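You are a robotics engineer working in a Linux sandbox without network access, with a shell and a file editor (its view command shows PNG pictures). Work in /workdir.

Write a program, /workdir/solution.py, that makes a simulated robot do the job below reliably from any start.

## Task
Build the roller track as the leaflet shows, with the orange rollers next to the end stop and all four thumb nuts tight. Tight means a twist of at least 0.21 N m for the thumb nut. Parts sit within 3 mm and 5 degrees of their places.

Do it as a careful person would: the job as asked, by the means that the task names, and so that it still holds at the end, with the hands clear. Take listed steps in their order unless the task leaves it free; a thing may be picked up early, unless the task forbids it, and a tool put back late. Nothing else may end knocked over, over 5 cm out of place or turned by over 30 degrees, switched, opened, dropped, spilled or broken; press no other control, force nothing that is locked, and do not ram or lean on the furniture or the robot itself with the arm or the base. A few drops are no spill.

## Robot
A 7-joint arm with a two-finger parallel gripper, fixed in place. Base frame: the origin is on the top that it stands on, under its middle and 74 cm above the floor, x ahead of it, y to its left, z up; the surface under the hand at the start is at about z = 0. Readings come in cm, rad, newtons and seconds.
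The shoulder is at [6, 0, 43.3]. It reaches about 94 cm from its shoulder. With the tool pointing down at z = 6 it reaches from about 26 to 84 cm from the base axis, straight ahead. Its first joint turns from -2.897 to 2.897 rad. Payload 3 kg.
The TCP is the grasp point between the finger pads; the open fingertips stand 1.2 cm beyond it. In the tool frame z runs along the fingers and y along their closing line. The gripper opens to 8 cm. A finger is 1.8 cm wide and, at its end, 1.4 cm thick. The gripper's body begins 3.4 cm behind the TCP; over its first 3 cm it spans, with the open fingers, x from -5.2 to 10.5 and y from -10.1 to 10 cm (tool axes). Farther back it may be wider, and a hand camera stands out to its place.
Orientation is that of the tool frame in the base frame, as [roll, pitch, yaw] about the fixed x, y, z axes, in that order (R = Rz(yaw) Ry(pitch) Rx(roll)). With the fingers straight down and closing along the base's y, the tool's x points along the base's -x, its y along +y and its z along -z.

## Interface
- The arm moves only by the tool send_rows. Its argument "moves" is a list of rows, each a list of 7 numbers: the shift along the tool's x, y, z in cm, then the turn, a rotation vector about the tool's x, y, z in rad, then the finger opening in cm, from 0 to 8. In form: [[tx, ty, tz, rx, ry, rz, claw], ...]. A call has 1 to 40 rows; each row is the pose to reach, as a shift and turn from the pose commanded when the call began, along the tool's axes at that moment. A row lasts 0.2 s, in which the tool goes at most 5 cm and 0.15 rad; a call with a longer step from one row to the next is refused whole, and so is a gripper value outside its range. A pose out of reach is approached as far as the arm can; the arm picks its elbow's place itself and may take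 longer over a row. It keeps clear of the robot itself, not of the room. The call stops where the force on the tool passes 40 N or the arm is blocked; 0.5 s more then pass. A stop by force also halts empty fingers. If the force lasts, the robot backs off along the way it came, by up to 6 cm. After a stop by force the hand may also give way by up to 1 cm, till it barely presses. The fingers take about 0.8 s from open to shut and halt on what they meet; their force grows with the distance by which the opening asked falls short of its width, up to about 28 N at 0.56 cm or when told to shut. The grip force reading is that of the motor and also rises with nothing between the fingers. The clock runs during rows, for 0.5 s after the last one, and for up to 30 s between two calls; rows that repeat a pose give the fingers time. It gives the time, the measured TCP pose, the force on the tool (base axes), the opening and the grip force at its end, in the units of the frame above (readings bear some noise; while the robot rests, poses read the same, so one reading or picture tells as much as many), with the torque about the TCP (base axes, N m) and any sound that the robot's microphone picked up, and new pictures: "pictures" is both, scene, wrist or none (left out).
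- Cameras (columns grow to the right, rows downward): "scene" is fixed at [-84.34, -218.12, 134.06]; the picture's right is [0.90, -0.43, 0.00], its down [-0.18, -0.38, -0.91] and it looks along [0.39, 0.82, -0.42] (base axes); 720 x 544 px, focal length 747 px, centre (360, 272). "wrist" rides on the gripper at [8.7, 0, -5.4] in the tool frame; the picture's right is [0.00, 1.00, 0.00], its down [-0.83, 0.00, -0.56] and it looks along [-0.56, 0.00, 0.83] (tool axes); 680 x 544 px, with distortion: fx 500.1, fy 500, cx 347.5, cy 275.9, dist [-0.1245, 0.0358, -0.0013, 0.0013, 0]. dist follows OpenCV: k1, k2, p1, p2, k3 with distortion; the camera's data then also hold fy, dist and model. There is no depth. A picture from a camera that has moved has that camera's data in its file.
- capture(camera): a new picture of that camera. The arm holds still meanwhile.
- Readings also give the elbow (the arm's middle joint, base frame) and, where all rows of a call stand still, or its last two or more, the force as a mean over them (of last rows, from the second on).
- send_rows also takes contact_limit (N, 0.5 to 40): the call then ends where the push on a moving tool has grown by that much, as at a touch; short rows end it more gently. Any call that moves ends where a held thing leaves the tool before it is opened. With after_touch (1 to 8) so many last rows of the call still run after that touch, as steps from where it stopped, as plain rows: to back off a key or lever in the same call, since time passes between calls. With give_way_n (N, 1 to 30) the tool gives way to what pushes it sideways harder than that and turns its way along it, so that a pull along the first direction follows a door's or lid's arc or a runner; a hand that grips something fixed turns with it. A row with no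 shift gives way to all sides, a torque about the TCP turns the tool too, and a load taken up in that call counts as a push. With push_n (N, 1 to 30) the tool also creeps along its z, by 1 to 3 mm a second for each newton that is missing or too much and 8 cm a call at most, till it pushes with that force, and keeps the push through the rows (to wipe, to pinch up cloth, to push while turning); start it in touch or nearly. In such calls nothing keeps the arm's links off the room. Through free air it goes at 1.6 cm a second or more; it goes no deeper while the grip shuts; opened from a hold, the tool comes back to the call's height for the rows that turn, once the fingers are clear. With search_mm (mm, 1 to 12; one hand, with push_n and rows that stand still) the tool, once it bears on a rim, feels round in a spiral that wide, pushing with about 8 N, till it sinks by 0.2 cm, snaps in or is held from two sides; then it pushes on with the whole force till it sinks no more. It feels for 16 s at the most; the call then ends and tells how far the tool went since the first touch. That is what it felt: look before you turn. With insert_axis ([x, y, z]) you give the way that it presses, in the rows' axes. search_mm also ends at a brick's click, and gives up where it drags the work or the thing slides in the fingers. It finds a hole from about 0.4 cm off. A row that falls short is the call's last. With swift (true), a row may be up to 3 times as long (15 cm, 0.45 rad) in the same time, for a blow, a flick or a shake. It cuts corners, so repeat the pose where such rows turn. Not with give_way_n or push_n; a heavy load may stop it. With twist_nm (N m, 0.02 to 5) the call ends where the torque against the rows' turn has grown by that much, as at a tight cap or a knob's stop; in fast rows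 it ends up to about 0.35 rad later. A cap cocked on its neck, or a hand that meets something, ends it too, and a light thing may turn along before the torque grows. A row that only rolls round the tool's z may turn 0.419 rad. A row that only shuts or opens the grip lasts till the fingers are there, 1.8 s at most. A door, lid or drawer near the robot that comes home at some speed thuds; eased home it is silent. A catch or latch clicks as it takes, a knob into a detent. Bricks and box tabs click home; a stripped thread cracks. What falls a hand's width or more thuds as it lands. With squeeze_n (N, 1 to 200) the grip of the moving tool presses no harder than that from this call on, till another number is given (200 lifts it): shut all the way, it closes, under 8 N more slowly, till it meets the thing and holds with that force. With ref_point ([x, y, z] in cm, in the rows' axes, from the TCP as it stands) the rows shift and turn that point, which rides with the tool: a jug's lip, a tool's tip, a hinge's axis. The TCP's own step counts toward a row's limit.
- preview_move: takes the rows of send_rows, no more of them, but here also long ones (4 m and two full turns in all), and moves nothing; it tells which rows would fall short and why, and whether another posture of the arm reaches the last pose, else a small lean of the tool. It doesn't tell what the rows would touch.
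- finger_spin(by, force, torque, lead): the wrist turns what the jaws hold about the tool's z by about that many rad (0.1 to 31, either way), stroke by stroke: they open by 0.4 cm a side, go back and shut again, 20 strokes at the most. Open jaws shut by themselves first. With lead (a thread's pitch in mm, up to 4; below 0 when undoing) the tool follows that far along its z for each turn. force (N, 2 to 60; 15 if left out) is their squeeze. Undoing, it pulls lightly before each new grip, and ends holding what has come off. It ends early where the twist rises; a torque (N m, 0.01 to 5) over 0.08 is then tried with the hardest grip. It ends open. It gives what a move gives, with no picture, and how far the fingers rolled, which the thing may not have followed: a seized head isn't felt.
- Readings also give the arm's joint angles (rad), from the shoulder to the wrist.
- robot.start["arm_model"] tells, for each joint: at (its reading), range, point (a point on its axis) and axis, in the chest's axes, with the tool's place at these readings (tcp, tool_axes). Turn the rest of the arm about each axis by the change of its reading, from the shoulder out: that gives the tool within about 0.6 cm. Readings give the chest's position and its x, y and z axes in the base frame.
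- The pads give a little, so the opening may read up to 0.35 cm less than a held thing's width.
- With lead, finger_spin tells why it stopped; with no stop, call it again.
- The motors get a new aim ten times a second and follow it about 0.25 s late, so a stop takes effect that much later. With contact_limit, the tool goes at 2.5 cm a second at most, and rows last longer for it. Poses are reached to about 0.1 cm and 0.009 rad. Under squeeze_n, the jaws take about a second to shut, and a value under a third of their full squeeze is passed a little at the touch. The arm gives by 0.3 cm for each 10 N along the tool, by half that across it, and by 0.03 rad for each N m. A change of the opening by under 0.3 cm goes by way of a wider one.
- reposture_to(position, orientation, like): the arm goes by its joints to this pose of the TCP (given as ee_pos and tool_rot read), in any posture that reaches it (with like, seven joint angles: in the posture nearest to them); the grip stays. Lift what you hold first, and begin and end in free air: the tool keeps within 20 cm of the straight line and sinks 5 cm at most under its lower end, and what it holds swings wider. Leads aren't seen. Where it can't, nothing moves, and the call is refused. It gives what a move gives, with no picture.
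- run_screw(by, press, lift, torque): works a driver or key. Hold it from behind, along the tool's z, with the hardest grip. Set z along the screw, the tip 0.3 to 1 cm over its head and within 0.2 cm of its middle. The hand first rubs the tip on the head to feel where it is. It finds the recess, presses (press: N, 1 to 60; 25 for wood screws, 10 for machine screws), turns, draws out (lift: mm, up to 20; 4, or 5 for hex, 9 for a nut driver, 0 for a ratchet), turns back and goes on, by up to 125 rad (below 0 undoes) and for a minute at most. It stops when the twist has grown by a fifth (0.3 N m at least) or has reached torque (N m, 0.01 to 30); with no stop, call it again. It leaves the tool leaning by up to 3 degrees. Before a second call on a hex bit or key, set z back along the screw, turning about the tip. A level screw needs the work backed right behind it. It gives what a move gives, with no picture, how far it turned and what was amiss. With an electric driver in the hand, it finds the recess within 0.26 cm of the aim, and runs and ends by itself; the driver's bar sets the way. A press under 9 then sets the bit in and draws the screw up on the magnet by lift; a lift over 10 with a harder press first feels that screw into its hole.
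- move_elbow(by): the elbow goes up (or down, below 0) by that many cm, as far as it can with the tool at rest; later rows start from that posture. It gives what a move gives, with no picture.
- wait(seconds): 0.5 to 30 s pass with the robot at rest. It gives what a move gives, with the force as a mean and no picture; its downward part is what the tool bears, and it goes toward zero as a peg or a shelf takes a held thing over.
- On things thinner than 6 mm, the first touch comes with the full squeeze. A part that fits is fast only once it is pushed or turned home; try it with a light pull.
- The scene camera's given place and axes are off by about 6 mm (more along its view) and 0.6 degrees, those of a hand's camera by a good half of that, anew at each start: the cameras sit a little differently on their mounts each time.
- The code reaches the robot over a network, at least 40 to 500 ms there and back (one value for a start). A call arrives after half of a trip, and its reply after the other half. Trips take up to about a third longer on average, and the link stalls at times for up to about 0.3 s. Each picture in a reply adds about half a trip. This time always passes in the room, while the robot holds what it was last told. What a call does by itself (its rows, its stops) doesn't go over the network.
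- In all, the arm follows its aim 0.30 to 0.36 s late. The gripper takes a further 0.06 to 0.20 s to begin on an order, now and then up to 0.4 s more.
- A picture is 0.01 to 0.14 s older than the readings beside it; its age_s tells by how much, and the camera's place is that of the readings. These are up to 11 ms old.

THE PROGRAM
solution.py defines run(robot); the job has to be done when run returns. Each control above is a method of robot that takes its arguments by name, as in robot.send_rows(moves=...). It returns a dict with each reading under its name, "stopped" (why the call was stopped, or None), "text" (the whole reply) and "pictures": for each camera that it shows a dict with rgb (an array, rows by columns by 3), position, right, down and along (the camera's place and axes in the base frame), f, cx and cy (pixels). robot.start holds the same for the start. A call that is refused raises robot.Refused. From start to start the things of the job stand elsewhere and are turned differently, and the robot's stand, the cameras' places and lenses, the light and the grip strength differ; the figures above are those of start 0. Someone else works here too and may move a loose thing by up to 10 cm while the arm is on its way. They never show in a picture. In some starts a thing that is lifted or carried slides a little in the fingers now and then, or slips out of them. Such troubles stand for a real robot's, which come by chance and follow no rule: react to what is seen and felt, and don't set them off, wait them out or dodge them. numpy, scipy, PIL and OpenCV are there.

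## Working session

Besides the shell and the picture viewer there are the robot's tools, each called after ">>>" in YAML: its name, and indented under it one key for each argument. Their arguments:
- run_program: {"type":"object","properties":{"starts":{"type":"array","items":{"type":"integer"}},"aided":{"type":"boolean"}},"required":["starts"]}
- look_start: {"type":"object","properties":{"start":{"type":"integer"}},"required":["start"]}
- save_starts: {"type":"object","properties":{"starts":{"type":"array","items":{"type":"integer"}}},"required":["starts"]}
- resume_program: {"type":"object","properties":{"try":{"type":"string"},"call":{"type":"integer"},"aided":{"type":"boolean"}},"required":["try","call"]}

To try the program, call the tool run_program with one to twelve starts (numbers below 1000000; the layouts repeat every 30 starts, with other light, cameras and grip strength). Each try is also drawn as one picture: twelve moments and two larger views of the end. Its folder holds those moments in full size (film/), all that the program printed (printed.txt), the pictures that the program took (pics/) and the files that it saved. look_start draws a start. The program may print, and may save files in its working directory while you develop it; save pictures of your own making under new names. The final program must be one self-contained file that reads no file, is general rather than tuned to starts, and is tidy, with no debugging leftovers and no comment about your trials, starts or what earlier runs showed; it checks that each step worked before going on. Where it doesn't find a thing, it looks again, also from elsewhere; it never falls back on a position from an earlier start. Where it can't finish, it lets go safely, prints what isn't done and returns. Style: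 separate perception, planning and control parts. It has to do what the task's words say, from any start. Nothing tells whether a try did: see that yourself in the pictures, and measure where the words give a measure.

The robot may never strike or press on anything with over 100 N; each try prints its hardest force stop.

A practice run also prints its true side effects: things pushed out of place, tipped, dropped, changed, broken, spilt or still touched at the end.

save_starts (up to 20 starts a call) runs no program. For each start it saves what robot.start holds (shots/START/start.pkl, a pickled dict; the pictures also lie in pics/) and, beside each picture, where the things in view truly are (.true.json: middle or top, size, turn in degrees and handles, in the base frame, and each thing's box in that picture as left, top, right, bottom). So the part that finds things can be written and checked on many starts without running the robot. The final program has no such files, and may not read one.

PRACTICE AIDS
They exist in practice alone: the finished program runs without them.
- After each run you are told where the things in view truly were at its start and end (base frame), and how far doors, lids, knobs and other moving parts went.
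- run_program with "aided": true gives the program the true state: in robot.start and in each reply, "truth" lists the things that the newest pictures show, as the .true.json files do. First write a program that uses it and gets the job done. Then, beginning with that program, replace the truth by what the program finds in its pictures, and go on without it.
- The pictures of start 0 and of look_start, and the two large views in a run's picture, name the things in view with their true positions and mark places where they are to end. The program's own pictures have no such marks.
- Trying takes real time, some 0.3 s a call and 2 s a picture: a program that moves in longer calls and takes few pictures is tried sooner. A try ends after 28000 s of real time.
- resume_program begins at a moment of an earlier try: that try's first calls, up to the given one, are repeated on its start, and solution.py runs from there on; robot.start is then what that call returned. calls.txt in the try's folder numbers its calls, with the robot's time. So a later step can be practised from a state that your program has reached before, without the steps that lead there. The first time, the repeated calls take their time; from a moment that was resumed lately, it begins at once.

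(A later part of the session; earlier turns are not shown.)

```bash
cd /workdir; cat src/10_parts.py src/28_bench.py
```

```text
# =============================================================================
# The parts: their sizes, their outlines and the room they take
# =============================================================================

GREYS = ("steel", "black", "light")
CUES = ("blue", "yellow", "red", "orange", "seam", *GREYS, "any")

RAIL_LENGTH, RAIL_INNER, RAIL_OUTER, RAIL_TOP = 47.0, 7.2, 9.8, 5.0
NOTCHES = 4.6 * np.arange(-4, 5)
ROLLER_SEAT = 4.25
SLOT, SLOT_FLOOR = 21.7, 2.0
STUD_ACROSS, STUD_ALONG, STUD_TOP = 8.7, 16.1, 7.8
ROLLER_RADIUS, ROLLER_BODY, ROLLER_CAPS, ROLLER_LENGTH = 1.4, 13.2, 13.96, 16.6
CAP_RADIUS = 1.35
STOP_SIZE = (16.6, 0.6, 7.5)
BAR_SIZE = (40.0, 2.2, 1.8)
NUT_RADIUS, NUT_COLLAR, NUT_HEIGHT, NUT_HEAD, THREAD_PITCH = 1.4, 0.8, 1.6, 1.1, 0.1
LEAFLET_WIDTH, LEAFLET_HEIGHT, LEAFLET_RUN, LEAFLET_DEPTH = 42.0, 26.5, 15.3, 19.6

UP = np.array([0.0, 0.0, 1.0])
NOTHING = np.zeros(3)


def edge(start, end, outward, faces, cue, spacing):
    """Samples along an edge; they show where just one of the two faces is in sight.

    Each sample is a row: point, tangent, outward direction, the faces' normals, cue, rounding.
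    """
    length = np.linalg.norm(end - start)
    count = max(1, round(length / spacing))
    return [[*(start + (end - start) * (k + 0.5) / count), *((end - start) / length),
             *outward, *faces[0], *faces[1], CUES.index(cue), 0.0] for k in range(count)]


def polygon_sides(points, height):
    """Start, end and outward normal of each side of a counter-clockwise polygon."""
    points = np.c_[points, np.full(len(points), height)]
    for start, end in zip(points, np.roll(points, -1, 0)):
        normal = np.cross(end - start, UP)
        yield start, end, normal / np.linalg.norm(normal)


def prism_outline(points, low, high, cue, spacing, bottom=True):
    sides = list(polygon_sides(points, low))
    rise, rows = UP * (high - low), []
    for (start, end, normal), (_, _, before) in zip(sides, sides[-1:] + sides):
        rows += edge(start + rise, end + rise, normal + UP, (normal, UP), cue, spacing)
        rows += edge(start, start + rise, normal + before, (normal, before), cue, spacing / 2)
        if bottom:
            rows += edge(start, end, normal - UP, (normal, -UP), cue, spacing)
    return np.array(rows)


def rim_outline(points, height, cue, spacing, hole=False):
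    """The border of an upward face, or of a hole in it."""
    return np.array([row for start, end, normal in polygon_sides(points, height)
                     for row in edge(start, end, -normal if hole else normal, (UP, NOTHING), cue, spacing)])


def moved_outline(pose, outline):
    result = outline.copy()
    result[:, :15] = (outline[:, :15].reshape(-1, 3) @ pose[:3, :3].T).reshape(-1, 15)
    result[:, :3] += pose[:3, 3]
    return result


def circle(radius, count=24, x=0.0):
    angles = 2 * np.pi * np.arange(count) / count
    return np.c_[x + radius * np.cos(angles), radius * np.sin(angles)]


def rectangle(length, width):
    return np.array([[1, -1], [1, 1], [-1, 1], [-1, -1]]) * [length / 2, width / 2]


def box_outline(solid, cue, spacing):
    pose, half, rounding = solid
    outline = prism_outline(rectangle(*(2 * half[:2])), -half[2], half[2], cue, spacing)
    outline[:, 16] = rounding
    return moved_outline(pose, outline)


@dataclass(frozen=True, eq=False)
class Kind:
    """A kind of part, as it lies: its origin is its middle, and the fingers take it across its width, along y."""
    name: str
    outline: np.ndarray
    solids: list
    width: float = 0.0
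    height: float = 0.0
    symmetry: int = 2
    fallen_from: "Kind" = None

    @property
    def upright(self):
        return self.fallen_from or self

    def fallen(self, attitude, width, height, symmetry):
        """This kind as it lies when it has fallen over."""
        return Kind(self.name, moved_outline(attitude, self.outline), placed(attitude, self.solids), width, height, symmetry, self)

    def from_close_by(self, origin=np.eye(4), glossy=GREYS):
        """This kind with its own axes at the given pose, and with any contrast taken for an edge of a glossy colour."""
        outline = moved_outline(origin, self.outline)
        outline[np.isin(outline[:, 15], [CUES.index(cue) for cue in glossy]), 15] = CUES.index("any")
        return Kind(self.name, outline, placed(origin, self.solids))


@dataclass(eq=False)
class Thing:
    kind: Kind
    pose: np.ndarray
    support: float = 1.0

    @property
    def solids(self):
        return placed(self.pose, self.kind.solids)

    @property
    def place(self):
        return self.pose[:3, 3]

    def meets(self, other):
        """Whether this thing reaches so far into the other one that both cannot be real."""
        return Space(other.solids).room([self.pose], self.kind.solids)[0] < -0.28 * min(self.kind.width, self.kind.height)


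def frame_kind():
    def rails(top):
        return [span((side * RAIL_INNER, side * RAIL_OUTER), (-RAIL_LENGTH / 2, RAIL_LENGTH / 2), (0, top))
                for side in (-1, 1)]

    bevel = 0.08
    ties = [span((-RAIL_INNER, RAIL_INNER), (side * 16, side * 19), (0, 0.55)) for side in (-1, 1)]
    outline = np.vstack([box_outline(solid, "blue", 0.7) for solid in rails(RAIL_TOP - bevel) + ties])
    return Kind("frame", outline, rails(RAIL_TOP) + ties)


def roller_kind(name, cue):
    """Each half of a roller shows the flanks of its body, a black cap, and the seam between them."""
    sides = list(polygon_sides(circle(ROLLER_RADIUS, 36), 0.0))
    body = UP * ROLLER_BODY / 2
    rows = list(prism_outline(circle(CAP_RADIUS, 36), ROLLER_BODY / 2, ROLLER_CAPS / 2, "black", 0.2, bottom=False))
    for (start, end, normal), (_, _, before) in zip(sides, sides[-1:] + sides):
        rows += edge(start, start + 0.95 * body, normal + before, (normal, before), cue, 0.5)
        rows += edge(start + body, end + body, -UP, (normal, NOTHING), "seam", 0.25)
    outline = [moved_outline(turn(y=side * np.pi / 2), np.array(rows)) for side in (-1, 1)]
    # The solid is a little slim, as a finger may brush a roller in its cradle.
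    solids = [box(NOTHING, (ROLLER_CAPS + 1.2, 2.4, 2 * ROLLER_RADIUS), 1.15), box(NOTHING, (ROLLER_LENGTH, 0.8, 0.8), 0.3)]
    return Kind(name, np.vstack(outline), solids, 2 * ROLLER_RADIUS, 2 * ROLLER_RADIUS)


def bar_kind():
    solid = box(NOTHING, BAR_SIZE, 0.07)
    holes = [rim_outline(circle(0.42, 20, side * STUD_ALONG), BAR_SIZE[2] / 2, "light", 1.0, hole=True)
             for side in (-1, 1)]
    return Kind("guide bar", np.vstack([box_outline(solid, "yellow", 0.4), *holes]), [solid], *BAR_SIZE[1:])


def nut_kind():
    """The outline is that of a skin drawn over the head and the narrow collar under it."""
    top, neck = NUT_HEIGHT / 2, NUT_HEIGHT / 2 - NUT_HEAD
    head = circle(NUT_RADIUS - 0.03)
    outline = [prism_outline(head, neck, top, "black", 0.4, bottom=False),
               rim_outline(circle(0.35, 16), top, "light", 1.0, hole=True)]
    for (start, end, normal), collar in zip(polygon_sides(head, neck), polygon_sides(circle(NUT_COLLAR), -top)):
        slope = (normal * (neck + top) - UP * (NUT_RADIUS - NUT_COLLAR)) / np.hypot(neck + top, NUT_RADIUS - NUT_COLLAR)
        outline += [edge(start, end, normal + slope, (normal, slope), "black", 0.4),
                    edge(*collar[:2], slope - UP, (slope, -UP), "black", 0.4)]
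    solids = [span((-NUT_RADIUS, NUT_RADIUS), (-NUT_RADIUS, NUT_RADIUS), (neck, top), NUT_HEAD / 2),
              box(NOTHING, (2 * NUT_COLLAR, 2 * NUT_COLLAR, NUT_HEIGHT), 0.4)]
    return Kind("thumb nut", np.vstack(outline), solids, 2 * NUT_RADIUS - 0.1, NUT_HEIGHT, 12)


def leaflet_kind():
    """The leaflet's origin is the middle of its front foot; its face leans back along x.

    Its two sides make the outline, as the foot lies in the frame's shadow.
    """
    slant = np.hypot(LEAFLET_HEIGHT, LEAFLET_RUN)
    face = shift(LEAFLET_RUN / 2, 0, LEAFLET_HEIGHT / 2) @ turn(y=-np.arctan2(LEAFLET_HEIGHT, LEAFLET_RUN))
    border = rim_outline(rectangle(0.9 * slant, LEAFLET_WIDTH), 0.0, "steel", 0.5)
    outline = moved_outline(face, border[np.abs(border[:, 7]) > 0.5])
    solids = [*placed(face, [span((-slant / 2, slant / 2), (-LEAFLET_WIDTH / 2, LEAFLET_WIDTH / 2), (-4, 0))]),
              span((0.4 * LEAFLET_RUN, LEAFLET_RUN), (-LEAFLET_WIDTH / 2, LEAFLET_WIDTH / 2), (0, 0.35 * LEAFLET_HEIGHT)),
              span((LEAFLET_RUN, LEAFLET_DEPTH), (-LEAFLET_WIDTH / 2, LEAFLET_WIDTH / 2), (0, LEAFLET_HEIGHT - 2))]
    return Kind("leaflet", outline, solids)


FRAME, BAR, NUT, LEAFLET = frame_kind(), bar_kind(), nut_kind(), leaflet_kind()
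STEEL_ROLLER, ORANGE_ROLLER = roller_kind("steel roller", "steel"), roller_kind("orange roller", "orange")
STOP = Kind("end stop", box_outline(box(NOTHING, STOP_SIZE, 0.14), "red", 0.25), [box(NOTHING, STOP_SIZE)], *STOP_SIZE[1:])
ROLLERS = (STEEL_ROLLER, ORANGE_ROLLER)
PARTS = (*ROLLERS, STOP, BAR, NUT)

NUT_ASLANT = NUT.fallen(turn(y=0.73), NUT.width, 2.2, 1)
NUT_ON_EDGE = NUT.fallen(turn(y=np.pi / 2), NUT.width, NUT.width, 1)
NUT_ON_HEAD = NUT.fallen(turn(y=np.pi), NUT.width, NUT.height, 2)
FLAT_STOP = STOP.fallen(turn(x=np.pi / 2), STOP.height, STOP.width, 2)
UPENDED_STOP = STOP.fallen(turn(y=np.pi / 2), STOP.width, STOP_SIZE[0], 2)

STUDS = [box((x, y, (RAIL_TOP + STUD_TOP) / 2), (0.6, 0.6, STUD_TOP - RAIL_TOP), 0.25)
         for x in (-STUD_ACROSS, STUD_ACROSS) for y in (-STUD_ALONG, STUD_ALONG)]

# What a roller and the stop are delivered in, relative to the table under their middle.
CRADLE = [span((-8.6, 8.6), (-2.2, 2.2), (0, 0.5)), *[span((side * 7.2, side * 8.6), (-2.2, 2.2), (0, 2.9)) for side in (-1, 1)]]
HOLDER = [span((-5.7, 5.7), (-1.8, 1.8), (0, 3.0))]

# The robot's own shape: the stand in base axes, the hand in tool axes.
STAND = [span((-30, 14.7), (-13, 21.6), (7, 10)), box((0, 0, 0), (22, 22, 28), 10.0),
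         span((-15, 15.8), (-11, 11), (10, 50), 8.0)]
PALM = [span((-2.0, 2.0), (-10.15, 10.15), (-3.4, -12.6)), span((-2.5, 2.5), (-10.15, 10.15), (-4.2, -12.6)),
        span((-3.2, 3.2), (-10.15, 10.15), (-6.0, -12.6)), span((-5.2, 0), (-2.6, 2.6), (-4.4, -9.0)),
        span((3, 10.6), (-2.0, 2.0), (-5.0, -10.5)), span((-6.0, 6.0), (-6.0, 6.0), (-9, -29), 4.0)]
FINGERTIP = 1.2


def fingers(opening):
    return [solid for side in (-1, 1) for solid in (
        span((-0.9, 0.9), (side * opening / 2, side * (opening / 2 + 1.4)), (-0.7, FINGERTIP), 0.1),
        span((-1.0, 1.0), (side * (opening / 2 + 0.3), side * (opening / 2 + 1.9)), (-1.6, -0.7), 0.4),
        span((-1.05, 1.05), (side * opening / 2, side * (opening / 2 + 2.7)), (-3.4, -1.5), 0.4))]


def hand(opening):
    return PALM + fingers(opening)


def in_hand(tool, pose):
    """A part's pose in the tool's axes once the pads have centred it and squared it up."""
    held = inverse(tool) @ pose
    across = np.array([0.0, np.copysign(1.0, held[1, 1]), 0.0])
    up = held[:3, 2] * [1, 0, 1]
    up /= np.linalg.norm(up)
    held[:3, :3] = np.c_[np.cross(across, up), across, up]
    held[1, 3] = 0.0
    return held


# =============================================================================
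# What is known of the bench
# =============================================================================

DELIVERED_IN = {STEEL_ROLLER: CRADLE, ORANGE_ROLLER: CRADLE, STOP: HOLDER}


def in_frame(place):
    return abs(place[0]) < RAIL_OUTER and abs(place[1]) < RAIL_LENGTH / 2 + 1.5


@dataclass(frozen=True, eq=False)
class Seat:
    """A place for a part: where it ends, and from what height above that it is guided."""
    name: str
    kind: Kind
    pose: np.ndarray
    entry: float
    built_in: bool = True

    def holds(self, pose, slack=1.0):
        """Whether a part of the right kind with this pose sits level on the seat."""
        if not self.built_in:
            return pose[2, 3] < self.pose[2, 3] + 0.6
        step = inverse(self.pose) @ pose
        square = np.linalg.norm(step[2 if self.kind is NUT else 1:3, 0]) < 0.04 * slack
        return bool(square and np.linalg.norm(step[:3, 3]) < 0.35 * slack)

    def has_caught(self, thing):
        """Whether a loose part already sits on the seat or, being a nut, anywhere on its stud."""
        rise = np.clip(thing.place[2] - self.pose[2, 3], 0, self.entry) if self.kind is NUT else 0.0
        return thing.kind is self.kind and self.holds(raised(thing.pose, -rise))


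def seats_in_order(stop_end):
    """The seats in the leaflet's order; stop_end is the end of the frame with the slot."""
    kinds = [STEEL_ROLLER] * 7 + [ORANGE_ROLLER] * 2
    rails = (("far", STUD_ACROSS), ("near", -STUD_ACROSS))
    bar_top = RAIL_TOP + BAR.height
    return [
        *[Seat(f"{kind.name} in notch {number}", kind, level(0, stop_end * along, ROLLER_SEAT), 2.1)
          for number, (kind, along) in enumerate(zip(kinds, NOTCHES), 1)],
        Seat("end stop in its slot", STOP, level(0, stop_end * SLOT, SLOT_FLOOR + STOP.height / 2), RAIL_TOP - SLOT_FLOOR),
        *[Seat(f"guide bar on the {rail} rail", BAR, level(x, 0, RAIL_TOP + BAR.height / 2, np.pi / 2), STUD_TOP - RAIL_TOP)
          for rail, x in rails],
        *[Seat(f"thumb nut on the {side} {rail} stud", NUT, level(x, y, bar_top + NUT_HEIGHT / 2), STUD_TOP - bar_top)
          for rail, x in rails for side, y in (("left", STUD_ALONG), ("right", -STUD_ALONG))]]


@dataclass
class Bench:
    """What is known to stand where."""
    calibration: Calibration
    surveyed: bool = False
    ends: tuple = (-90.0, 90.0)
    leaflet: Thing = None
    leaflet_home: np.ndarray = None
    leaflet_pushed: bool = False
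    holder: np.ndarray = None
    cradles: list = field(default_factory=list)
    fixtures: list = field(default_factory=list)
    loose: list = field(default_factory=list)
    seats: list = field(default_factory=list)
    built: dict = field(default_factory=dict)
    mistaken: list = field(default_factory=list)
    out_of_reach: list = field(default_factory=list)

    def is_plausible(self, thing):
        """Whether a find is new, rests on something, and lies neither where it cannot nor where it proved a mistake."""
        known = [*self.loose, *self.built.values(), self.leaflet, *(other for other in self.mistaken if other.kind is thing.kind)]
        fixed, rest = (Space(solids).room([thing.pose], thing.kind.solids)[0]
                       for solids in (FRAME.solids + self.fixtures, self.obstacles()))
        covered = in_frame(thing.place) and thing.place[2] < ROLLER_SEAT and any(
            abs(other.place[1] - thing.place[1]) < 2.5 for other in self.built.values() if other.kind in ROLLERS)
        return not (any(map(thing.meets, known)) or (is_askew(thing) and rest > 0.5)
                    or (thing.kind.upright is NUT and (fixed < -0.3 or covered)))

    def add(self, thing):
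        """Notes a loose part; one that stands as it was delivered has a holder under it."""
        self.loose.append(thing)
        if thing.kind in DELIVERED_IN and not is_askew(thing):
            self.fixtures += placed(level(*thing.place[:2], 0.0, heading(thing.pose)), DELIVERED_IN[thing.kind])
            if thing.kind in ROLLERS:
                self.cradles.append(thing.pose)
            elif self.holder is None:
                self.holder = thing.pose

    def open_seats(self):
        return [seat for seat in self.seats if seat not in self.built]

    def missing(self, kind):
        """How many parts of a kind are still needed and have not been found."""
        return sum(seat.kind is kind for seat in self.open_seats()) - len(self.of_kind(kind))

    def of_kind(self, kind):
        return [thing for thing in self.loose if thing.kind.upright is kind]

    def parts(self, without=None):
        things = [*self.loose, *self.built.values(), self.leaflet]
        return [solid for thing in things if thing not in (None, without) for solid in thing.solids]

    def blockers(self, without=None):
        """What may hide a part from the camera."""
        return placed(self.calibration.base, STAND[:1]) + FRAME.solids[:2] + self.parts(without)

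    def _beyond(self, end):
        """The room past an end of the table, where a wall and its window frame may be.

        Behind the stop's holder, the wrist may reach out a little, high up.
        """
        if self.holder is None or self.holder[1, 3] * end < 0:
            return [span((-90, 90), (0.98 * end, 3 * end), (0, 120)), span((-90, -31), (0.91 * end, end), (10, 120))]
        return [span((-90, 90), (end, 3 * end), (0, 12)), span((-3, 90), (end, 3 * end), (0, 120)),
                span((-90, 90), (1.2 * end, 3 * end), (0, 120))]

    def surroundings(self, without=None):
        """What the arm must keep clear of. Before the survey, that is all the room above the table."""
        around = [solid for end in self.ends for solid in self._beyond(end)]
        if not self.surveyed:
            return around + [span((-150, 150), (-150, 150), (0, LEAFLET_HEIGHT))]
        table = [span((-150, 150), (-150, 150), (-10, -0.05)), span((33, 90), (-150, 150), (0, 120))]
        return around + table + FRAME.solids + STUDS + self.fixtures + self.parts(without)

    def obstacles(self, without=None):
        """What the hand must keep clear of: the robot's own stand as well."""
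        return placed(self.calibration.base, STAND) + self.surroundings(without)
```

```bash
cd /workdir; cat src/25_find.py; cat dev/replay.py dev/stuck.py
```

```text
# =============================================================================
# Perception: finding the frame and the parts
# =============================================================================

FRAME_CHROMA = np.array([-0.36, -0.34])
CAMERA_LEEWAY = (0.4, 0.4, 0.4, 0.008, 0.008, 0.008)
TABLE_X, TABLE_Y = (-46.0, 22.0), (-58.0, 64.0)


def frame_shape(x, y):
    x, y = np.abs(x), np.abs(y)
    rails = (x > RAIL_INNER) & (x < RAIL_OUTER) & (y < RAIL_LENGTH / 2)
    return [rails | ((x < 7) & (y > 16) & (y < 19)), ((x < 5.5) & (y < 14)) | ((x > 11.5) & (x < 13) & (y < 24)),
            (x > 6) & (x < 11) & (y > 24.5) & (y < 27)]


def strip_shape(length, width, flanks, ends):
    """A strip, the two bands beside it and the two patches past its ends."""
    def shape(x, y):
        beside = [(np.abs(x) < length / 2) & (side * y > flanks[0]) & (side * y < flanks[1]) for side in (-1, 1)]
        beyond = [(np.abs(y) < width / 2) & (side * x > ends[0]) & (side * x < ends[1]) for side in (-1, 1)]
        return [(np.abs(x) < length / 2) & (np.abs(y) < width / 2), *beside, *beyond]
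    return shape


def nut_shape(x, y):
    radius = np.hypot(x, y)
    ring = (radius > 1.9) & (radius < 2.5)
    return [radius < 1.1, *[ring & (way > 1.3) for way in (x, -x, y, -y)]]


def half_turn(step):
    return np.radians(np.arange(-90, 90, step))


def spot_frame(views):
    """The rough pose of the frame in the views' coordinates, or None."""
    plan = Plan(views, (-10, 85), (-75, 75), 3.0, cell=0.5)
    for pose in plan.search("blue", frame_shape, 29, half_turn(3), 0.15, 3):
        yaw = heading(pose) + (np.pi if pose[:2, 0] @ pose[:2, 3] < 0 else 0.0)
        frame = fit(FRAME, level(*pose[:2, 3], 0.0, yaw), views, (1, 1, 0, 0, 0, 0.05), 16)
        if frame.support > 0.25:
            return frame.pose
    return None


def calibrate(views):
    """Moves the origin onto the frame, and corrects the camera's mount and colours by it."""
    calibration = views[0].calibration
    tops = np.array([[side * 9.2, y, RAIL_TOP] for side in (-1, 1) for y in np.linspace(-14, 14, 15)])
    chromas = [sample(view.chroma(), view.project(tops)[None])[0, view.shows(tops)] for view in views]
    calibration.cast = np.median(np.vstack(chromas), 0) - FRAME_CHROMA
    frame = Thing(FRAME, np.eye(4))
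    for reach in (24, 5):
        frame = fit(FRAME, frame.pose, views, (1, 1, 0.1, 0, 0, 0.02), reach, camera_leeway=CAMERA_LEEWAY)
    calibration.base = inverse(frame.pose) @ calibration.base

    # The camera's reported place is the tool's reading plus the mount plus a small fixed offset.
    slopes = np.vstack([np.hstack([view.reading[:3, :3], np.eye(3)]) for view in views] + [0.3 * np.eye(6)[3:]])
    gaps = np.concatenate([view.told[:3, 3] - view.reading[:3, 3] for view in views] + [NOTHING])
    calibration.tool_offset = np.linalg.lstsq(slopes, gaps, rcond=None)[0][3:]
    return frame.support


def slot_end(views):
    """The end of the frame (-1 or 1 along y) that has the deep slot for the stop."""
    def darkness(end):
        across = [[side * 7.8, end * (SLOT + step), RAIL_TOP] for side in (-1, 1) for step in (-1.0, 0.0, 1.0)]
        points = np.array(across).reshape(2, 3, 3)
        lights = np.vstack([sample(view.cue("light"), view.project(points))[view.shows(points).all(1)] for view in views])
        return np.mean(lights @ [0.5, -1.0, 0.5]) if len(lights) else 0.0
    return max((-1, 1), key=darkness)


def distinct(things):
    """The best supported things, without those found twice; in doubt, a part stands upright."""
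    result = []
    for thing in sorted(things, key=lambda thing: 0.05 * bool(thing.kind.fallen_from) - thing.support):
        if all(np.linalg.norm(thing.place - other.place) > 0.8 * max(thing.kind.width, 2.2) for other in result):
            result.append(thing)
    return result


@dataclass(frozen=True)
class Looks:
    """How a kind of part is searched for, and what support a fit needs: new, known, and to be beyond doubt."""
    cues: tuple
    shape: callable
    radius: float
    yaws: np.ndarray
    usual_height: float
    leeway: tuple
    steps: list
    reach: int
    support: tuple


def roller_looks(cue):
    return Looks((cue,), strip_shape(12, 1.4, (1.7, 2.4), (7.3, 8)), 8.2, half_turn(3), 2.35,
                 (0.5, 0.5, 0.08, 0, 0, 0.05), either_way(0, 0.4) + either_way(5, 0.06), 8, (0.52, 0.5, 0.72))


LOOKS = {
    STEEL_ROLLER: roller_looks("steel"),
    ORANGE_ROLLER: roller_looks("orange"),
    STOP: Looks(("red",), strip_shape(15, 1.0, (4.5, 5.5), (10, 12)), 13, half_turn(4), 4.33,
                (1, 1, 0.04, 0.03, 0.004, 0.1), either_way(1, 1.0), 20, (0.65, 0.55, 0.88)),
    BAR: Looks(("yellow",), strip_shape(39, 1.6, (1.9, 2.8), (20.7, 22.5)), 23, half_turn(2), 0.85,
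               (1, 1, 0.05, 0, 0, 0.1), either_way(0, 1.2), 14, (0.68, 0.6, 0.88)),
    # A nut is darker than the table or, where it lies in deep shadow, at least greyer.
    NUT: Looks(("black", "grey"), nut_shape, 2.6, np.zeros(1), 0.75, (0.5, 0.5, 0.05, 0, 0, 0), [], 8, (0.7, 0.55, 0.85)),
    NUT_ON_HEAD: Looks(("black", "grey"), nut_shape, 2.6, np.zeros(1), 0.75, (0.5, 0.5, 0.05, 0, 0, 0), [], 8, (0.7, 0.55, 0.85)),
    NUT_ASLANT: Looks(("black", "grey"), nut_shape, 2.6, np.zeros(1), 1.1, (0.5, 0.5, 0.05, 0, 0, 0.5),
                      [k * np.pi / 3 * np.eye(6)[5] for k in range(1, 6)], 8, (0.7, 0.55, 0.85)),
    NUT_ON_EDGE: Looks(("black", "grey"), strip_shape(1.0, 2.4, (1.9, 2.5), (1.6, 2.2)), 2.6, half_turn(15), 1.3,
                       (0.5, 0.5, 0.05, 0, 0, 0.3), [np.pi * np.eye(6)[5]], 8, (0.7, 0.55, 0.85)),
    FLAT_STOP: Looks(("red",), strip_shape(15, 6, (4.5, 5.5), (9.2, 10.5)), 12, half_turn(4), 0.25,
                     (1, 1, 0.05, 0, 0, 0.1), either_way(1, 1.0), 14, (0.65, 0.55, 0.88)),
    UPENDED_STOP: Looks(("red",), strip_shape(6, 1.0, (4.5, 5.5), (6, 8)), 10, half_turn(6), 8.88,
                        (1, 1, 0.04, 0.02, 0.004, 0.1), either_way(1, 1.0), 20, (0.65, 0.55, 0.88)),
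}
ASKEW = np.array([0, 0, 1.0, 0.1, 0.1, 0])


def is_askew(thing):
    """Whether a part lies tilted, or higher or lower than parts of its kind usually do."""
    return thing.pose[2, 2] < 0.999 or abs(thing.place[2] - LOOKS[thing.kind].usual_height) > 0.3


def is_certain(thing):
    return thing.support > LOOKS[thing.kind].support[2]


def shade(roller, cue, views, percentile=50):
    """The value of a cue along the middle of a roller; -inf if that is out of sight."""
    points = apply(roller.pose, [[x, 0, 0] for x in np.linspace(-5, 5, 11)])
    shades = [value for view in views for value in sample(view.cue(cue), view.project(points)[None])[0, view.shows(points)]]
    return np.percentile(shades, percentile) if shades else -np.inf


def refit(thing, views, blockers, known=True, extra_leeway=0.0):
    """The thing as the views show it near its known pose, or None if it is not there."""
    kind, looks = thing.kind, LOOKS[thing.kind]
    views = [view.suited_to(thing.place) for view in views]
    found = best_fit(kind.from_close_by() if known else kind, thing.pose, looks.steps, views,
                     np.add(looks.leeway, extra_leeway), looks.reach, blockers)
    found.kind = kind
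    if found.support < looks.support[known] or found.pose[2, 2] < 0.7:
        return None
    return None if kind in ROLLERS and (shade(found, "orange", views) > 0.9) != (kind is ORANGE_ROLLER) else found


def find(kind, views, blockers, askew=False):
    """The parts of a kind that lie as they usually do or, if askew, at any height that two views agree on."""
    looks, found = LOOKS[kind], []
    for height in np.arange(kind.height / 2, 8.0, 1.6) if askew else [looks.usual_height]:
        plan = Plan(views, TABLE_X, TABLE_Y, height + 0.3 * kind.height / 2, 0.4 if looks.radius > 9 else 0.25, blockers)
        for cue in looks.cues:
            for spot in plan.search(cue, looks.shape, looks.radius, looks.yaws, 0.15, int(6 + 50 / looks.radius)):
                rough = Thing(kind, level(*spot[:2, 3], height, heading(spot)))
                found.append(refit(rough, views, blockers, False, ASKEW * askew))
    return [thing for thing in found if thing and sum(view.covers(thing, blockers) > 0.3 for view in views) > askew]


def find_on_rollers(kind, rollers, views, blockers):
    """The rollers of a kind that lie in the hollow between two others, which is dark when it is empty."""
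    found = []
    for pair in itertools.combinations(rollers, 2):
        half_gap = distance(*(roller.pose for roller in pair)) / 2
        if half_gap < 1.8 * ROLLER_RADIUS:
            place = (pair[0].place + pair[1].place) / 2 + UP * np.sqrt(4 * ROLLER_RADIUS ** 2 - half_gap ** 2)
            rough = Thing(kind, level(*place, heading(pair[0].pose)))
            bright = kind is ORANGE_ROLLER or (shade(rough, "steel", views, 25)
                                               > max(shade(roller, "steel", views, 25) for roller in pair) - 0.3)
            fitted = refit(rough, views, blockers) if bright else None
            if fitted:
                found.append(Thing(kind, rough.pose @ shift(step_between(rough.pose, fitted.pose)[0]), fitted.support + 0.1))
    return found


def find_held(kind, held, view, blockers):
    """A part's pose in the tool's axes, where it may have slid or tipped between the pads; or None."""
    shape, focus = kind.from_close_by(held, ("orange", *GREYS)), apply(view.tool, [4, 0, 0])
    coarse, fine = view.suited_to(focus), view.suited_to(focus, 55)
    slides = itertools.product((0, -0.6, 0.6), np.arange(-0.5, min(kind.height / 2, 4) + 0.6, 0.5),
                               (0, -0.08, 0.08, -0.18, 0.18), (0, -0.04, 0.04))
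    best, best_score = None, 0.62
    for x, z, pitch, twist in sorted(slides, key=lambda slide: np.abs(slide) @ (2, 1, 8, 50)):
        if kind.upright is NUT and (x or pitch or twist):
            continue
        leeway = (0.08, 0.05, 0.3, 0, 0, 0) if kind.upright is NUT else (0.3, 0.03, 0.3, abs(twist), 0.05, 0.003 + abs(twist))
        rough = fit(shape, view.tool @ shift(x, 0, z) @ turn(0, pitch, twist), [coarse], leeway, 10, blockers)
        if rough.support > 0.6:
            found = fit(shape, rough.pose, [fine], leeway, 5, blockers)
            score = found.support - 0.04 * np.abs(step_between(view.tool, found.pose)) @ (1, 1, 1, 8, 8, 8)
            if score > best_score:
                best, best_score = inverse(view.tool) @ found.pose @ held, score
        if best_score > 0.78:
            break
    if best is not None and kind in (STOP, UPENDED_STOP):
        # Seen edge-on, the plate shows only a large slide for certain; the pads keep it square.
        return held if is_small(step_between(held, best), 0.45, 0.06) else in_hand(np.eye(4), best)
    return best


def find_leaflet(views, blockers):
    """Tries places behind the frame for one where the white sheet ends at both of its sides."""
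    probes = np.array([[share * LEAFLET_RUN, side * (LEAFLET_WIDTH / 2 + step), share * LEAFLET_HEIGHT]
                       for step in (-1.0, 1.0) for side in (-1, 1) for share in np.linspace(0.1, 0.9, 7)])
    poses = np.array([level(x, y, 0.0, yaw) for x in np.arange(RAIL_OUTER - 0.5, 26, 1.2)
                      for y in np.arange(-25, 25, 0.7) for yaw in np.radians(np.arange(-12, 13, 4))])
    points = np.einsum("nab,kb->nka", poses[:, :3, :3], probes) + poses[:, None, :3, 3]
    scores = np.zeros(len(poses))
    for view in views:
        inner, outer = np.split(sample(view.cue("steel"), view.project(points)), 2, axis=1)
        scores += np.sum(np.clip(inner - outer, -0.3, 0.4) * np.logical_and(*np.split(view.shows(points), 2, axis=1)), 1)
    leaflet = best_fit(LEAFLET, poses[scores.argmax()], either_way(5, 0.05), views, (1.5, 1.0, 0.0, 0.0, 0.0, 0.08), 16, blockers)
    return leaflet if leaflet.support > 0.6 else None


def table_ends(views):
    """How far the table's colour is seen to go on at both ends of the track."""
    plan = Plan(views, (-22, 6), (-80, 80), 0.0, cell=0.5)
    warmth = plan.image("warm")
    along = plan.origin[1] + plan.cell * np.arange(len(warmth))
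    usual = np.median(warmth[plan.seen & (np.abs(along) < 45)[:, None]])
    table = np.mean(plan.seen & (np.abs(warmth - usual) < 0.35), 1) > 0.2
    return [side * np.min(side * along[~table & (side * along > 48)], initial=80) for side in (-1, 1)]
import sys; sys.path.insert(0,'/workdir/dev')
from data import *
KINDS={k.name:k for k in (STEEL_ROLLER,ORANGE_ROLLER,STOP,BAR,NUT,LEAFLET)}
KINDS.update({'slant nut':NUT_ASLANT,'edge nut':NUT_ON_EDGE,'head nut':NUT_ON_HEAD,'flat stop':FLAT_STOP,'upended stop':UPENDED_STOP})
def thing(s): return None if s is None else Thing(KINDS[s[0]],s[1],s[2])
class Run:
    def __init__(s,name):
        s.dir=glob.glob('/workdir/runs/*'+name)[-1] if not name.startswith('/') else name
        s.dir=sorted(glob.glob('/workdir/runs/*'+name))[-1] if not name.startswith('/') else name
        D=pickle.load(open(s.dir+'/log.pkl','rb')); s.log=D['log']; s.start=D['start']
        s.pics={l['n']:l for l in s.log if l['tag']=='pic'}; s.snaps=[l for l in s.log if 'cal' in l]
        s.files=sorted(f for f in glob.glob(s.dir+'/pics/*wrist.png') if not os.path.basename(f).startswith('000')); s.files.sort(key=lambda f:int(os.path.basename(f).split('_')[0]))
        s.cal=Calibration(*s.snaps[-1]['cal']); s.base=s.cal.base@shift(*s.cal.tool_offset)
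    def view(s,n):
        l=s.pics[n]; pic=dict(l['meta']); pic['rgb']=cv2.imread(s.files[n-1])[:,:,::-1]
        return View(pic,l['reading'],l['gap'],s.cal)
    def snap(s,n): return [x for x in s.snaps if x['pics']<n][-1]
    def bench(s,sn):
        b=Bench(s.cal,True,sn['ends'],thing(sn['leaflet']),fixtures=list(sn['fixtures']),loose=[thing(t) for t in sn['loose']]); b.seats=seats_in_order(-1); b.holder=sn.get('holder',next((t[1] for t in sn.get('delivered',[]) if t[0]=='end stop'),None)); b.cradles=sn.get('cradles') or [t[1] for x in s.snaps if x['tag']=='survey' for t in x['loose'] if 'roller' in t[0]]; b.leaflet_home=sn.get('home')
        b.built={x:thing(sn['built'][x.name]) for x in b.seats if x.name in sn['built']}; return b
    def planner(s,sn):
        K=Kinematics(s.start); K.base=s.base; return Planner(K,s.bench(sn),sn['joints'],sn['aim'])
    def truth(s,n,key=''):
        return [(t['name'],apply(s.base,t['centre']).round(2),t['yaw']) for t in s.pics[n]['truth'] or [] if key in t['name']]
    def calls(s,a,b):
        for l in s.log:
            if l['tag']=='call' and a<=l['call']<=b:
                o=l['o']; print(l['call'],l['name'],{k:(np.round(v[0],2).tolist(),v[1]) if k=='moves' else v for k,v in l['kw'].items() if k not in('like','position','orientation')},apply(s.base,o['ee_pos']).round(2),'F',o['force'],'T',o['torque'],'gap',o['finger_gap'],o['stopped'])
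    def show(s,n,things=None,**k):
        v=s.view(n); sn=s.snap(n)
        if things is None:
            things=[thing(sn['thing'])] if sn['tag']=='again' and sn['pics']==n-1 else [Thing(KINDS[sn['kind']],v.tool@sn['before'])] if sn['tag']=='held' and sn['pics']==n-1 else []
        return draw(v,things,**k)
"""replans the 'cannot get at' moments: RUNS"""
import sys; sys.path.insert(0,'/workdir/dev')
from replay import *
KN={v:k for k,v in KINDS.items()}
def cases(pats,what='cannot get at'):
    for d in sum((sorted(glob.glob('/workdir/runs/'+a)) for a in pats),[]):
        try: R=Run(d)
        except Exception: continue
        seen=set()
        for i,sn in enumerate(R.snaps):
            if sn['tag']=='trouble' and what in sn['what']:
                adv=[x for x in R.snaps[:i] if x['tag']=='advance'][-1]; P=R.planner(adv); seat=[s for s in P.bench.seats if s.name==adv['seat']][0]
                T=P.bench.of_kind(seat.kind); key=(seat.kind.name,len(T),tuple(np.round(T[0].place/3)))
                if key in seen: continue
                seen.add(key); yield d[-11:],R,P,seat,T
def desc(t): return '%s%s y%.2f t%s'%(KN[t.kind],t.place.round(1),heading(t.pose),t.pose[2,:2].round(2))
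if __name__=='__main__':
    for name,R,P,seat,T in cases(sys.argv[1:]):
        t0=time.time(); s=P.next_step(T,seat)
        print(name,[desc(t) for t in T],'->',None if s is None else ('drag',(s.end-s.touch)[:3,3].round(1)) if isinstance(s,Drag) else (s.seat.name,step_between(s.thing.pose@turn(x=np.pi),s.grip.pose).round(2),s.grip.opening),'%.0fs'%(time.time()-t0),flush=True)
```

```bash
cd /workdir; ls runs | tail -14; cat runs/033_start355/printed.txt | tail -20; grep -n "stop" runs/033_start355/trace.txt | head -60 | cut -c1-220
```

```text
032_start343
032_start344
033_start350
033_start351
033_start352
033_start353
033_start354
033_start355
033_start356
033_start357
033_start358
033_start359
033_start363
033_start364
built 16, t 1520, real 1790, cpu 95
139:[ 443 c247] ADVANCE end stop in its slot
140:[ 443 c247]  take end sto [-14.49, -34.03, 4.31] y-1.57 s0.91 grip [1.5, 0.0, -1.1, 0.0, 0.0, 0.0] 2.6 -> end stop in its slot
170:[ 569 c307]   !! insert Trouble the end stop does not go onto its seat
171:[ 569 c307] PRINT Trouble with the end stop in its slot: the end stop does not go onto its seat.
179:[ 591 c320] search ['end stop'] [-14.43, -34.42, 10.63]
182:[ 605 c329] ADVANCE end stop in its slot
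183:[ 605 c329]  take end sto [-14.47, -34.47, 4.32] y-1.57 s1.00 grip [1.5, 0.0, -1.1, 0.0, 0.0, 0.0] 2.6 -> end stop in its slot
198:[ 666 c360]   confirm end stop in its slot True p91 [([0.1, 0.03, -0.08, -0.01, 0.06, 0.0], 0.99), ([-0.09, 0.01, -0.16, -0.01, 0.03, 0.0], 0.99)] 
199:[ 676 c368]   confirm end stop in its slot True p95 [([0.18, 0.06, 0.71, 0.0, 0.1, 0.0], 0.99), ([0.05, 0.02, 0.1, -0.0, 0.02, 0.0], 0.99)] 
366:[1520 c788]   confirm end stop in its slot True p135 [([0.15, 0.05, 0.71, 0.0, 0.09, 0.0], 0.99), ([0.23, 0.03, 0.49, -0.0, 0.01, 0.0], 0.99), ([0.19, 0.02, 0.07, -0.0, 0.0, 0.0], 0.99)] 
```

```bash
cd /workdir; cat src/50_arm.py; cat dev/wrap.py
```

```text
# =============================================================================
# Control: moving the arm
# =============================================================================

class Slipped(Trouble):
    """The held part has left the fingers."""


class OutOfReach(Trouble):
    def __init__(self, pose):
        super().__init__("the arm does not reach a pose")
        self.pose = pose


def pose_of(reply):
    pose = shift(*reply["ee_pos"])
    pose[:3, :3] = Rotation.from_euler("xyz", reply["tool_rot"]).as_matrix()
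    return pose


def eased_path(first, second, stride, swing):
    """Poses along a straight way that begins and ends at half speed."""
    step = step_between(first, second)
    count = int(np.ceil(max(np.linalg.norm(step[:3]) / stride, np.linalg.norm(step[3:]) / swing, 1)))
    return [first @ nudge(step * min(k + 0.5, count) / count) for k in range(count + 1)]


class Arm:
    """The robot's controls in track coordinates. Every call checks that a held part is still there."""
    MOST_ROWS = 40

    def __init__(self, robot, calibration):
        self.robot, self.calibration, self.state = robot, calibration, robot.start
        self.mount = inverse(pose_of(self.state)) @ camera_pose(self.state["pictures"]["wrist"])
        self.kinematics = Kinematics(robot.start)
        self.opening, self.load = 8.0, None
        self._command = pose_of(self.state)

    @property
    def base(self):
        return self.calibration.base @ shift(*self.calibration.tool_offset)

    @property
    def pose(self):
        return self.base @ pose_of(self.state)

    @property
    def aim(self):
        """The pose that the robot's rows count from: what it was last told, corrected by the readings."""
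        return self.base @ self._command

    @property
    def joints(self):
        return np.array(self.state["joint angles"])

    @property
    def gap(self):
        return self.state["finger_gap"]

    @property
    def twist(self):
        """The torque with which the tool turns something about its own z axis."""
        return -float(np.dot(self.state["torque"], pose_of(self.state)[:3, 2]))

    def _call(self, control, aim, **arguments):
        """Runs a control that should end at the aim, and tells whether it was stopped."""
        try:
            self.state = control(**arguments)
        except self.robot.Refused as refusal:
            raise OutOfReach(aim) from refusal
        stopped = bool(self.state["stopped"])
        lag = step_between(aim, self.pose)
        followed = not stopped and "push_n" not in arguments and is_small(lag, 0.3, 0.03)
        self._command = inverse(self.base) @ aim @ nudge(lag * (0.5 if followed else 1.0))
        if self.load and (self.gap < 0.6 * self.load.width - 0.1 or "left the tool" in self.state["text"]):
            kind, self.load = self.load, None
            raise Slipped(f"the {kind.name} slipped out of the fingers")
        return stopped

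    def _send(self, steps, **options):
        rows = [[*map(float, step), float(self.opening)] for step in steps]
        return self._call(self.robot.send_rows, self.aim @ nudge(steps[-1]), moves=rows, **options)

    def through(self, poses, **options):
        """Moves through poses that lie a row apart, and tells whether that was stopped."""
        for first in range(0, len(poses), self.MOST_ROWS):
            if self._send([step_between(self.aim, pose) for pose in poses[first:first + self.MOST_ROWS]], **options):
                return True
        return False

    def move(self, goal):
        """Goes straight to a pose through free air."""
        if is_small(step_between(self.aim, goal), 0.02, 0.002):
            return
        pace = 0.7 if self.load else 1.0
        stopped = self.through(eased_path(self.aim, goal, 3.5 * pace, 0.13 * pace))
        if stopped or not is_small(step_between(self.pose, goal), 0.8, 0.05):
            raise OutOfReach(goal)

    def swing(self, goal, posture, splits=3):
        """Goes by the joints to a posture; where the robot finds no way there, in two halves."""
        told = inverse(self.base) @ goal
        try:
            stopped = self._call(self.robot.reposture_to, goal, position=told[:3, 3].tolist(), like=posture.tolist(),
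                                 orientation=Rotation.from_matrix(told[:3, :3]).as_euler("xyz").tolist())
        except OutOfReach:
            if not splits:
                raise
            middle = (self.joints + posture) / 2
            self.swing(self.kinematics.forward(middle[None])[0][0], middle, splits - 1)
            self.swing(goal, posture, splits - 1)
        else:
            if stopped:
                raise OutOfReach(goal)

    def travel(self, route, opening=None):
        """Takes a route; an empty hand ends with the given opening, and is no wider on the way."""
        if not self.load:
            self.open_to(min(opening, self.opening))
        for leg in route.legs:
            if leg.posture is None:
                self.move(leg.pose)
            else:
                self.swing(leg.pose, leg.posture)
        if not self.load:
            self.open_to(opening)

    def settle(self, goal):
        """Goes to a pose, and takes out what the readings show of an error."""
        self.move(goal)
        for _ in range(3):
            if is_small(step_between(self.pose, goal), 0.09, 0.006):
                return
            self.through([goal])
        if not is_small(step_between(self.pose, goal), 0.3, 0.025):
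            raise OutOfReach(goal)

    def retreat(self, length):
        """Draws the tool back along its own axis, as far as that goes."""
        if length > 0:
            self.through(eased_path(self.aim, self.aim @ shift(z=-length), 2.0, 0.1))

    def creep(self, poses, limit):
        """Goes slowly through some poses, and tells whether a touch ended that."""
        return self.through(poses, contact_limit=limit)

    def press(self, force):
        """Goes down in small steps until the tool bears with this force, and tells whether it does."""
        for _ in range(8):
            if self.state["force"][2] > force:
                return True
            self.through([raised(self.aim, -0.1)])
        return False

    def rub(self, corners, push, stride):
        """Moves through some corners while the tool keeps pushing along its z axis."""
        return self.through(along(self.aim, corners, stride), push_n=push)

    def feel_for_hole(self):
        return self._send([np.zeros(6)] * 5, push_n=8.0, search_mm=4.0)

    def roll(self, angle, pace=0.32, lead=0.0, **options):
        """Turns about the tool's z axis, going forward by the lead for each whole turn."""
        angles = np.linspace(0, angle, int(np.ceil(abs(angle) / pace)) + 1)[1:]
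        return self._send([np.array([0, 0, lead * share / (2 * np.pi), 0, 0, share]) for share in angles], **options)

    def rest(self):
        self._call(self.robot.wait, self.aim, seconds=0.5)

    def open_to(self, opening):
        self.load = None
        for _ in range(2):
            if abs(opening - self.opening) > 0.01 or abs(opening - self.gap) > 0.3:
                self.opening = opening
                self._send([np.zeros(6)])

    def grip(self, kind, squeeze=200.0):
        """Shuts the fingers, and tells whether they hold something as wide as this kind of part."""
        self.opening = 0.0
        self._send([np.zeros(6)] * 2, squeeze_n=squeeze)
        self.load = kind if -0.4 < self.gap - kind.width < 0.3 else None
        return self.load is not None

    def look(self):
        picture = self.robot.capture(camera="wrist")["pictures"]["wrist"]
        return View(picture, pose_of(self.state), self.gap, self.calibration)


# ---- development wrapper (not part of the final program) ----
import pickle, traceback, time as _time
_LOG = []; _run = run; _OUT = open('trace.txt', 'w'); _J = {}
def _say(*a):
    arm = _J['job'].arm
    _OUT.write('[%4.0f c%d] ' % (arm.state['t'], _J['calls']) + ' '.join(str(x) for x in a) + '\n'); _OUT.flush()
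_print = print
def print(*a):
    _say('PRINT', *a)
    if a[0].startswith('Stopped'): _print(a[0][:120])
def _r(v, n=2): return np.round(np.asarray(v, float), n).tolist()
_KN = {NUT_ASLANT: 'slant nut', NUT_ON_EDGE: 'edge nut', NUT_ON_HEAD: 'head nut', FLAT_STOP: 'flat stop', UPENDED_STOP: 'upended stop'}
_N = lambda k: _KN.get(k, k.name)
def _ser(t): return None if t is None else (_N(t.kind), t.pose.copy(), t.support)
def _snap(tag, **kw):
    j = _J['job']; b = j.bench; c = b.calibration
    _LOG.append(dict(tag=tag, t=j.arm.state['t'], call=_J['calls'], pics=_J['pics'], cal=(c.base.copy(), c.camera.copy(), c.tool_offset.copy(), c.cast.copy()),
                     loose=[_ser(t) for t in b.loose], built={s.name: _ser(t) for s, t in b.built.items()}, leaflet=_ser(b.leaflet), fixtures=list(b.fixtures), holder=b.holder, cradles=list(b.cradles), home=b.leaflet_home, ends=b.ends,
                     joints=j.arm.joints, aim=j.arm.aim, pose=j.arm.pose, held=j.hands.held, **kw))
class _Spy:
    def __init__(s, robot): s._r = robot; s.start = robot.start; s.Refused = robot.Refused
    def __getattr__(s, name):
        f = getattr(s._r, name)
        def g(**kw):
            _J['calls'] += 1
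            try: o = f(**kw)
            except s.Refused as e:
                _say('  REFUSED', name, str(e)[:300], _r(_J['job'].arm.joints), _r(kw.get('like', 0))); _snap('refused', kw=kw); raise
            if name == 'capture':
                _J['pics'] += 1; _J['truth'] = o.get('truth')
                arm = _J['job'].arm
                _LOG.append(dict(tag='pic', n=_J['pics'], call=_J['calls'], reading=pose_of(arm.state), gap=arm.gap, truth=o.get('truth'), meta={k: v for k, v in o['pictures'][kw['camera']].items() if k != 'rgb'}))
            else:
                _LOG.append(dict(tag='call', name=name, call=_J['calls'], kw={k: (v[-1:] + [len(v)] if k == 'moves' else v) for k, v in kw.items()}, o={k: v for k, v in o.items() if k not in ('pictures', 'truth')}))
                if o['stopped'] and not any(k in kw for k in ('contact_limit', 'twist_nm', 'push_n')): _say('  STOP', name, o['stopped'])
                if 'thud' in o['text'] or 'crack' in o['text']: _say('  SOUND', o['text'][-200:])
            return o
        return g
def _true(kind, place):
    T = _J.get('truth')
    if not T: return ''
    key = {'steel roller': 'steel', 'orange roller': 'brake', 'end stop': 'stop', 'guide bar': 'bar', 'thumb nut': 'nut', 'leaflet': 'leaflet'}[kind.name]
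    c = [(apply(_J['job'].arm.base, t['centre']), t.get('tilt', 0)) for t in T if key in t['name']]
    if not c: return ' (no truth)'
    p, tilt = min(c, key=lambda p: np.linalg.norm(p[0] - place))
    return ' err %s' % _r(place - p) + (' TILT %d' % tilt if tilt > 4 and kind not in ROLLERS else '')
def _wrap(cls, name, before=None, after=None):
    f = getattr(cls, name)
    def g(self, *a, **k):
        if before: before(self, *a, **k)
        try: r = f(self, *a, **k)
        except Trouble as e:
            if not getattr(e, 'said', 0): e.said = 1; _say('  !!', name, type(e).__name__, e); _snap('trouble', what=str(e))
            raise
        if after: after(self, r, *a, **k)
        return r
    setattr(cls, name, g)
_D = lambda t: '%s %s y%.2f s%.2f' % (_N(t.kind)[:7], _r(t.place), heading(t.pose), t.support) + (' tilt %s' % _r(t.pose[2, :2]) if t.pose[2, 2] < .999 else '')
_wrap(Scout, 'survey', after=lambda s, r: (_snap('survey'), _say('survey', [_D(t) for t in s.bench.loose], 'ends', _r(s.bench.ends), 'cam', _r(step_between(np.eye(4), s.bench.calibration.camera), 3))))
_wrap(Scout, 'find_leaflet', after=lambda s, r: _say('leaflet', _D(s.bench.leaflet)))
_wrap(Scout, 'search', before=lambda s, *a, **k: any(map(s.bench.missing, PARTS)) and (_snap('search'), _say('search', [k.name for k in PARTS if s.bench.missing(k)], a and _r(a[0]))))
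_wrap(Bench, 'add', after=lambda s, r, t: _say('  add', _D(t), _true(t.kind, t.place) if len(s.built) or _J.get('dropped') else ''))
_wrap(Job, '_advance', before=lambda s, seat: (_snap('advance', seat=seat.name), _say('ADVANCE', seat.name)))
_wrap(Hands, 'take', before=lambda s, t: _say(' take', _D(t.thing), 'grip', _r(step_between(t.thing.pose @ turn(x=np.pi), t.grip.pose)), t.grip.opening, '->', t.seat.name))
_wrap(Hands, 'drag', before=lambda s, d: _say(' drag', _D(d.thing), _r(d.touch[:3, 3]), _r(d.end[:3, 3] - d.touch[:3, 3])))
_wrap(Arm, 'grip', after=lambda s, r, k, *a: (k is not NUT or s.pose[2, 3] < 7 or not r) and _say('  grip', r, s.gap, s.state['finger_force'], _r(s.pose[:3, 3])))
_wrap(Arm, 'creep', after=lambda s, r, g, *a: _say('  creep', r, 'left', _r(g[-1][:3, 3] - s.pose[:3, 3]), 'F', s.state['force'], 'T', s.state['torque']))
_wrap(Arm, 'press', after=lambda s, r, *a: _say('  press', r, s.state['force']))
_wrap(Arm, 'rub', after=lambda s, r, *a: _say('  rub', r, _r(s.pose[:3, 3]), 'F', s.state['force']))
_wrap(Arm, 'feel_for_hole', after=lambda s, r: _say('  hole', r, _r((s.pose @ _J['job'].hands.held)[:3, 3]), 'F', s.state['force'], s.state['stopped']))
_wrap(Arm, 'roll', after=lambda s, r, a, *b, **k: a > 0 and _say('  roll %.2f' % a, r, 'z %.2f' % s.pose[2, 3], 'tw %.2f' % s.twist, 'F', s.state['force'], 'q7 %.2f' % s.joints[6]))
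_wrap(Arm, 'swing', after=lambda s, r, g, q, *a: np.abs(q - s.joints).max() > .2 and _say('  swing off by', _r(q - s.joints)))
_wrap(Arm, 'move', after=lambda s, r, g: distance(s.pose, g) > .4 and _say('  move off by', _r(step_between(g, s.pose))))
for _n in ('insert', 'carry', 'start_nut', 'tighten_nut', 'push_leaflet', 'bring'): _wrap(Hands, _n)
_wrap(Arm, 'settle', after=lambda s, r, g: distance(s.pose, g) > .12 and _say('  settle off by', _r(step_between(g, s.pose), 3)))
_wrap(Hands, 'carry', after=lambda s, r, seat: r is None and (_snap('trouble', what='no clear way'), _say('  !! no clear way')))
_wrap(Arm, 'travel', before=lambda s, r, *a: any(l.posture is not None for l in r.legs) and _say('  steer', ''.join('-' if l.posture is None else 's' for l in r.legs), _r(s.joints, 1), _r(r.joints, 1)))
_wrap(Hands, '_put_back', before=lambda s: _say(' PUT BACK'))
_wrap(Scout, 'inspect', after=lambda s, r: _say('INSPECT', [x.name for x in r]))
_wrap(Hands, 'let_go', before=lambda s: _say('  let go at', _r(s.part[:3, 3])))
def _confirms(self, seat, views, _f=Scout.confirms):
    _J['fits'] = []; _snap('confirm', seat=seat.name); r = _f(self, seat, views); fits = _J['fits']
    if len(views) == 1 or len(fits) > 1 or not r:
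        _say('  confirm', seat.name, r, 'p%d' % _J['pics'], [(_r(step_between(self.bench.built[seat].pose, f.pose)), round(f.support, 2)) for f in fits], _true(seat.kind, seat.pose[:3, 3]))
    return r
Scout.confirms = _confirms
_refit, _find_held = refit, find_held
def _look_again(self, thing, *a, _f=Scout.look_again):
    before = thing.pose; _snap('again', thing=_ser(thing)); r = _f(self, thing, *a)
    _say('  again', r, 'p%d' % _J['pics'], 'd', _r(step_between(before, thing.pose)[[0, 1, 2, 4, 5]], 2), 's%.2f' % _J.get('sup', 0), _true(thing.kind, thing.place)); return r
Scout.look_again = _look_again
def _best_fit(*a, _f=best_fit, **k):
    r = _f(*a, **k); _J['sup'] = r.support; _J.setdefault('fits', []).append(r); return r
best_fit = _best_fit
def _held(self, kind, held, _f=Scout.look_at_held):
    _snap('held', kind=_N(kind), before=held); r = _f(self, kind, held)
    if r is None: _say('  held NOT SEEN p%d' % _J['pics']); return r
    _say('  held', 'p%d' % _J['pics'], 'd', _r(step_between(held, r)[[0, 1, 2, 4]], 3), _true(kind, (self.arm.pose @ r)[:3, 3])); return r
Scout.look_at_held = _held
_init = Job.__init__
def _job_init(self, robot): _J['job'] = self; _init(self, robot)
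Job.__init__ = _job_init
def run(robot):
    _J.update(calls=0, pics=0); t0 = _time.time()
    try: _run(_Spy(robot))
    except BaseException: _OUT.write(traceback.format_exc()); _print(traceback.format_exc()[-200:])
    finally:
        j = _J['job']; _snap('end'); _OUT.flush()
        _print('built %d, t %.0f, real %.0f, cpu %.0f' % (len(j.bench.built), j.arm.state['t'], _time.time() - t0, _time.process_time()))
        pickle.dump(dict(log=_LOG, start={k: v for k, v in robot.start.items() if k not in ('pictures',)}), open('log.pkl', 'wb'))
```

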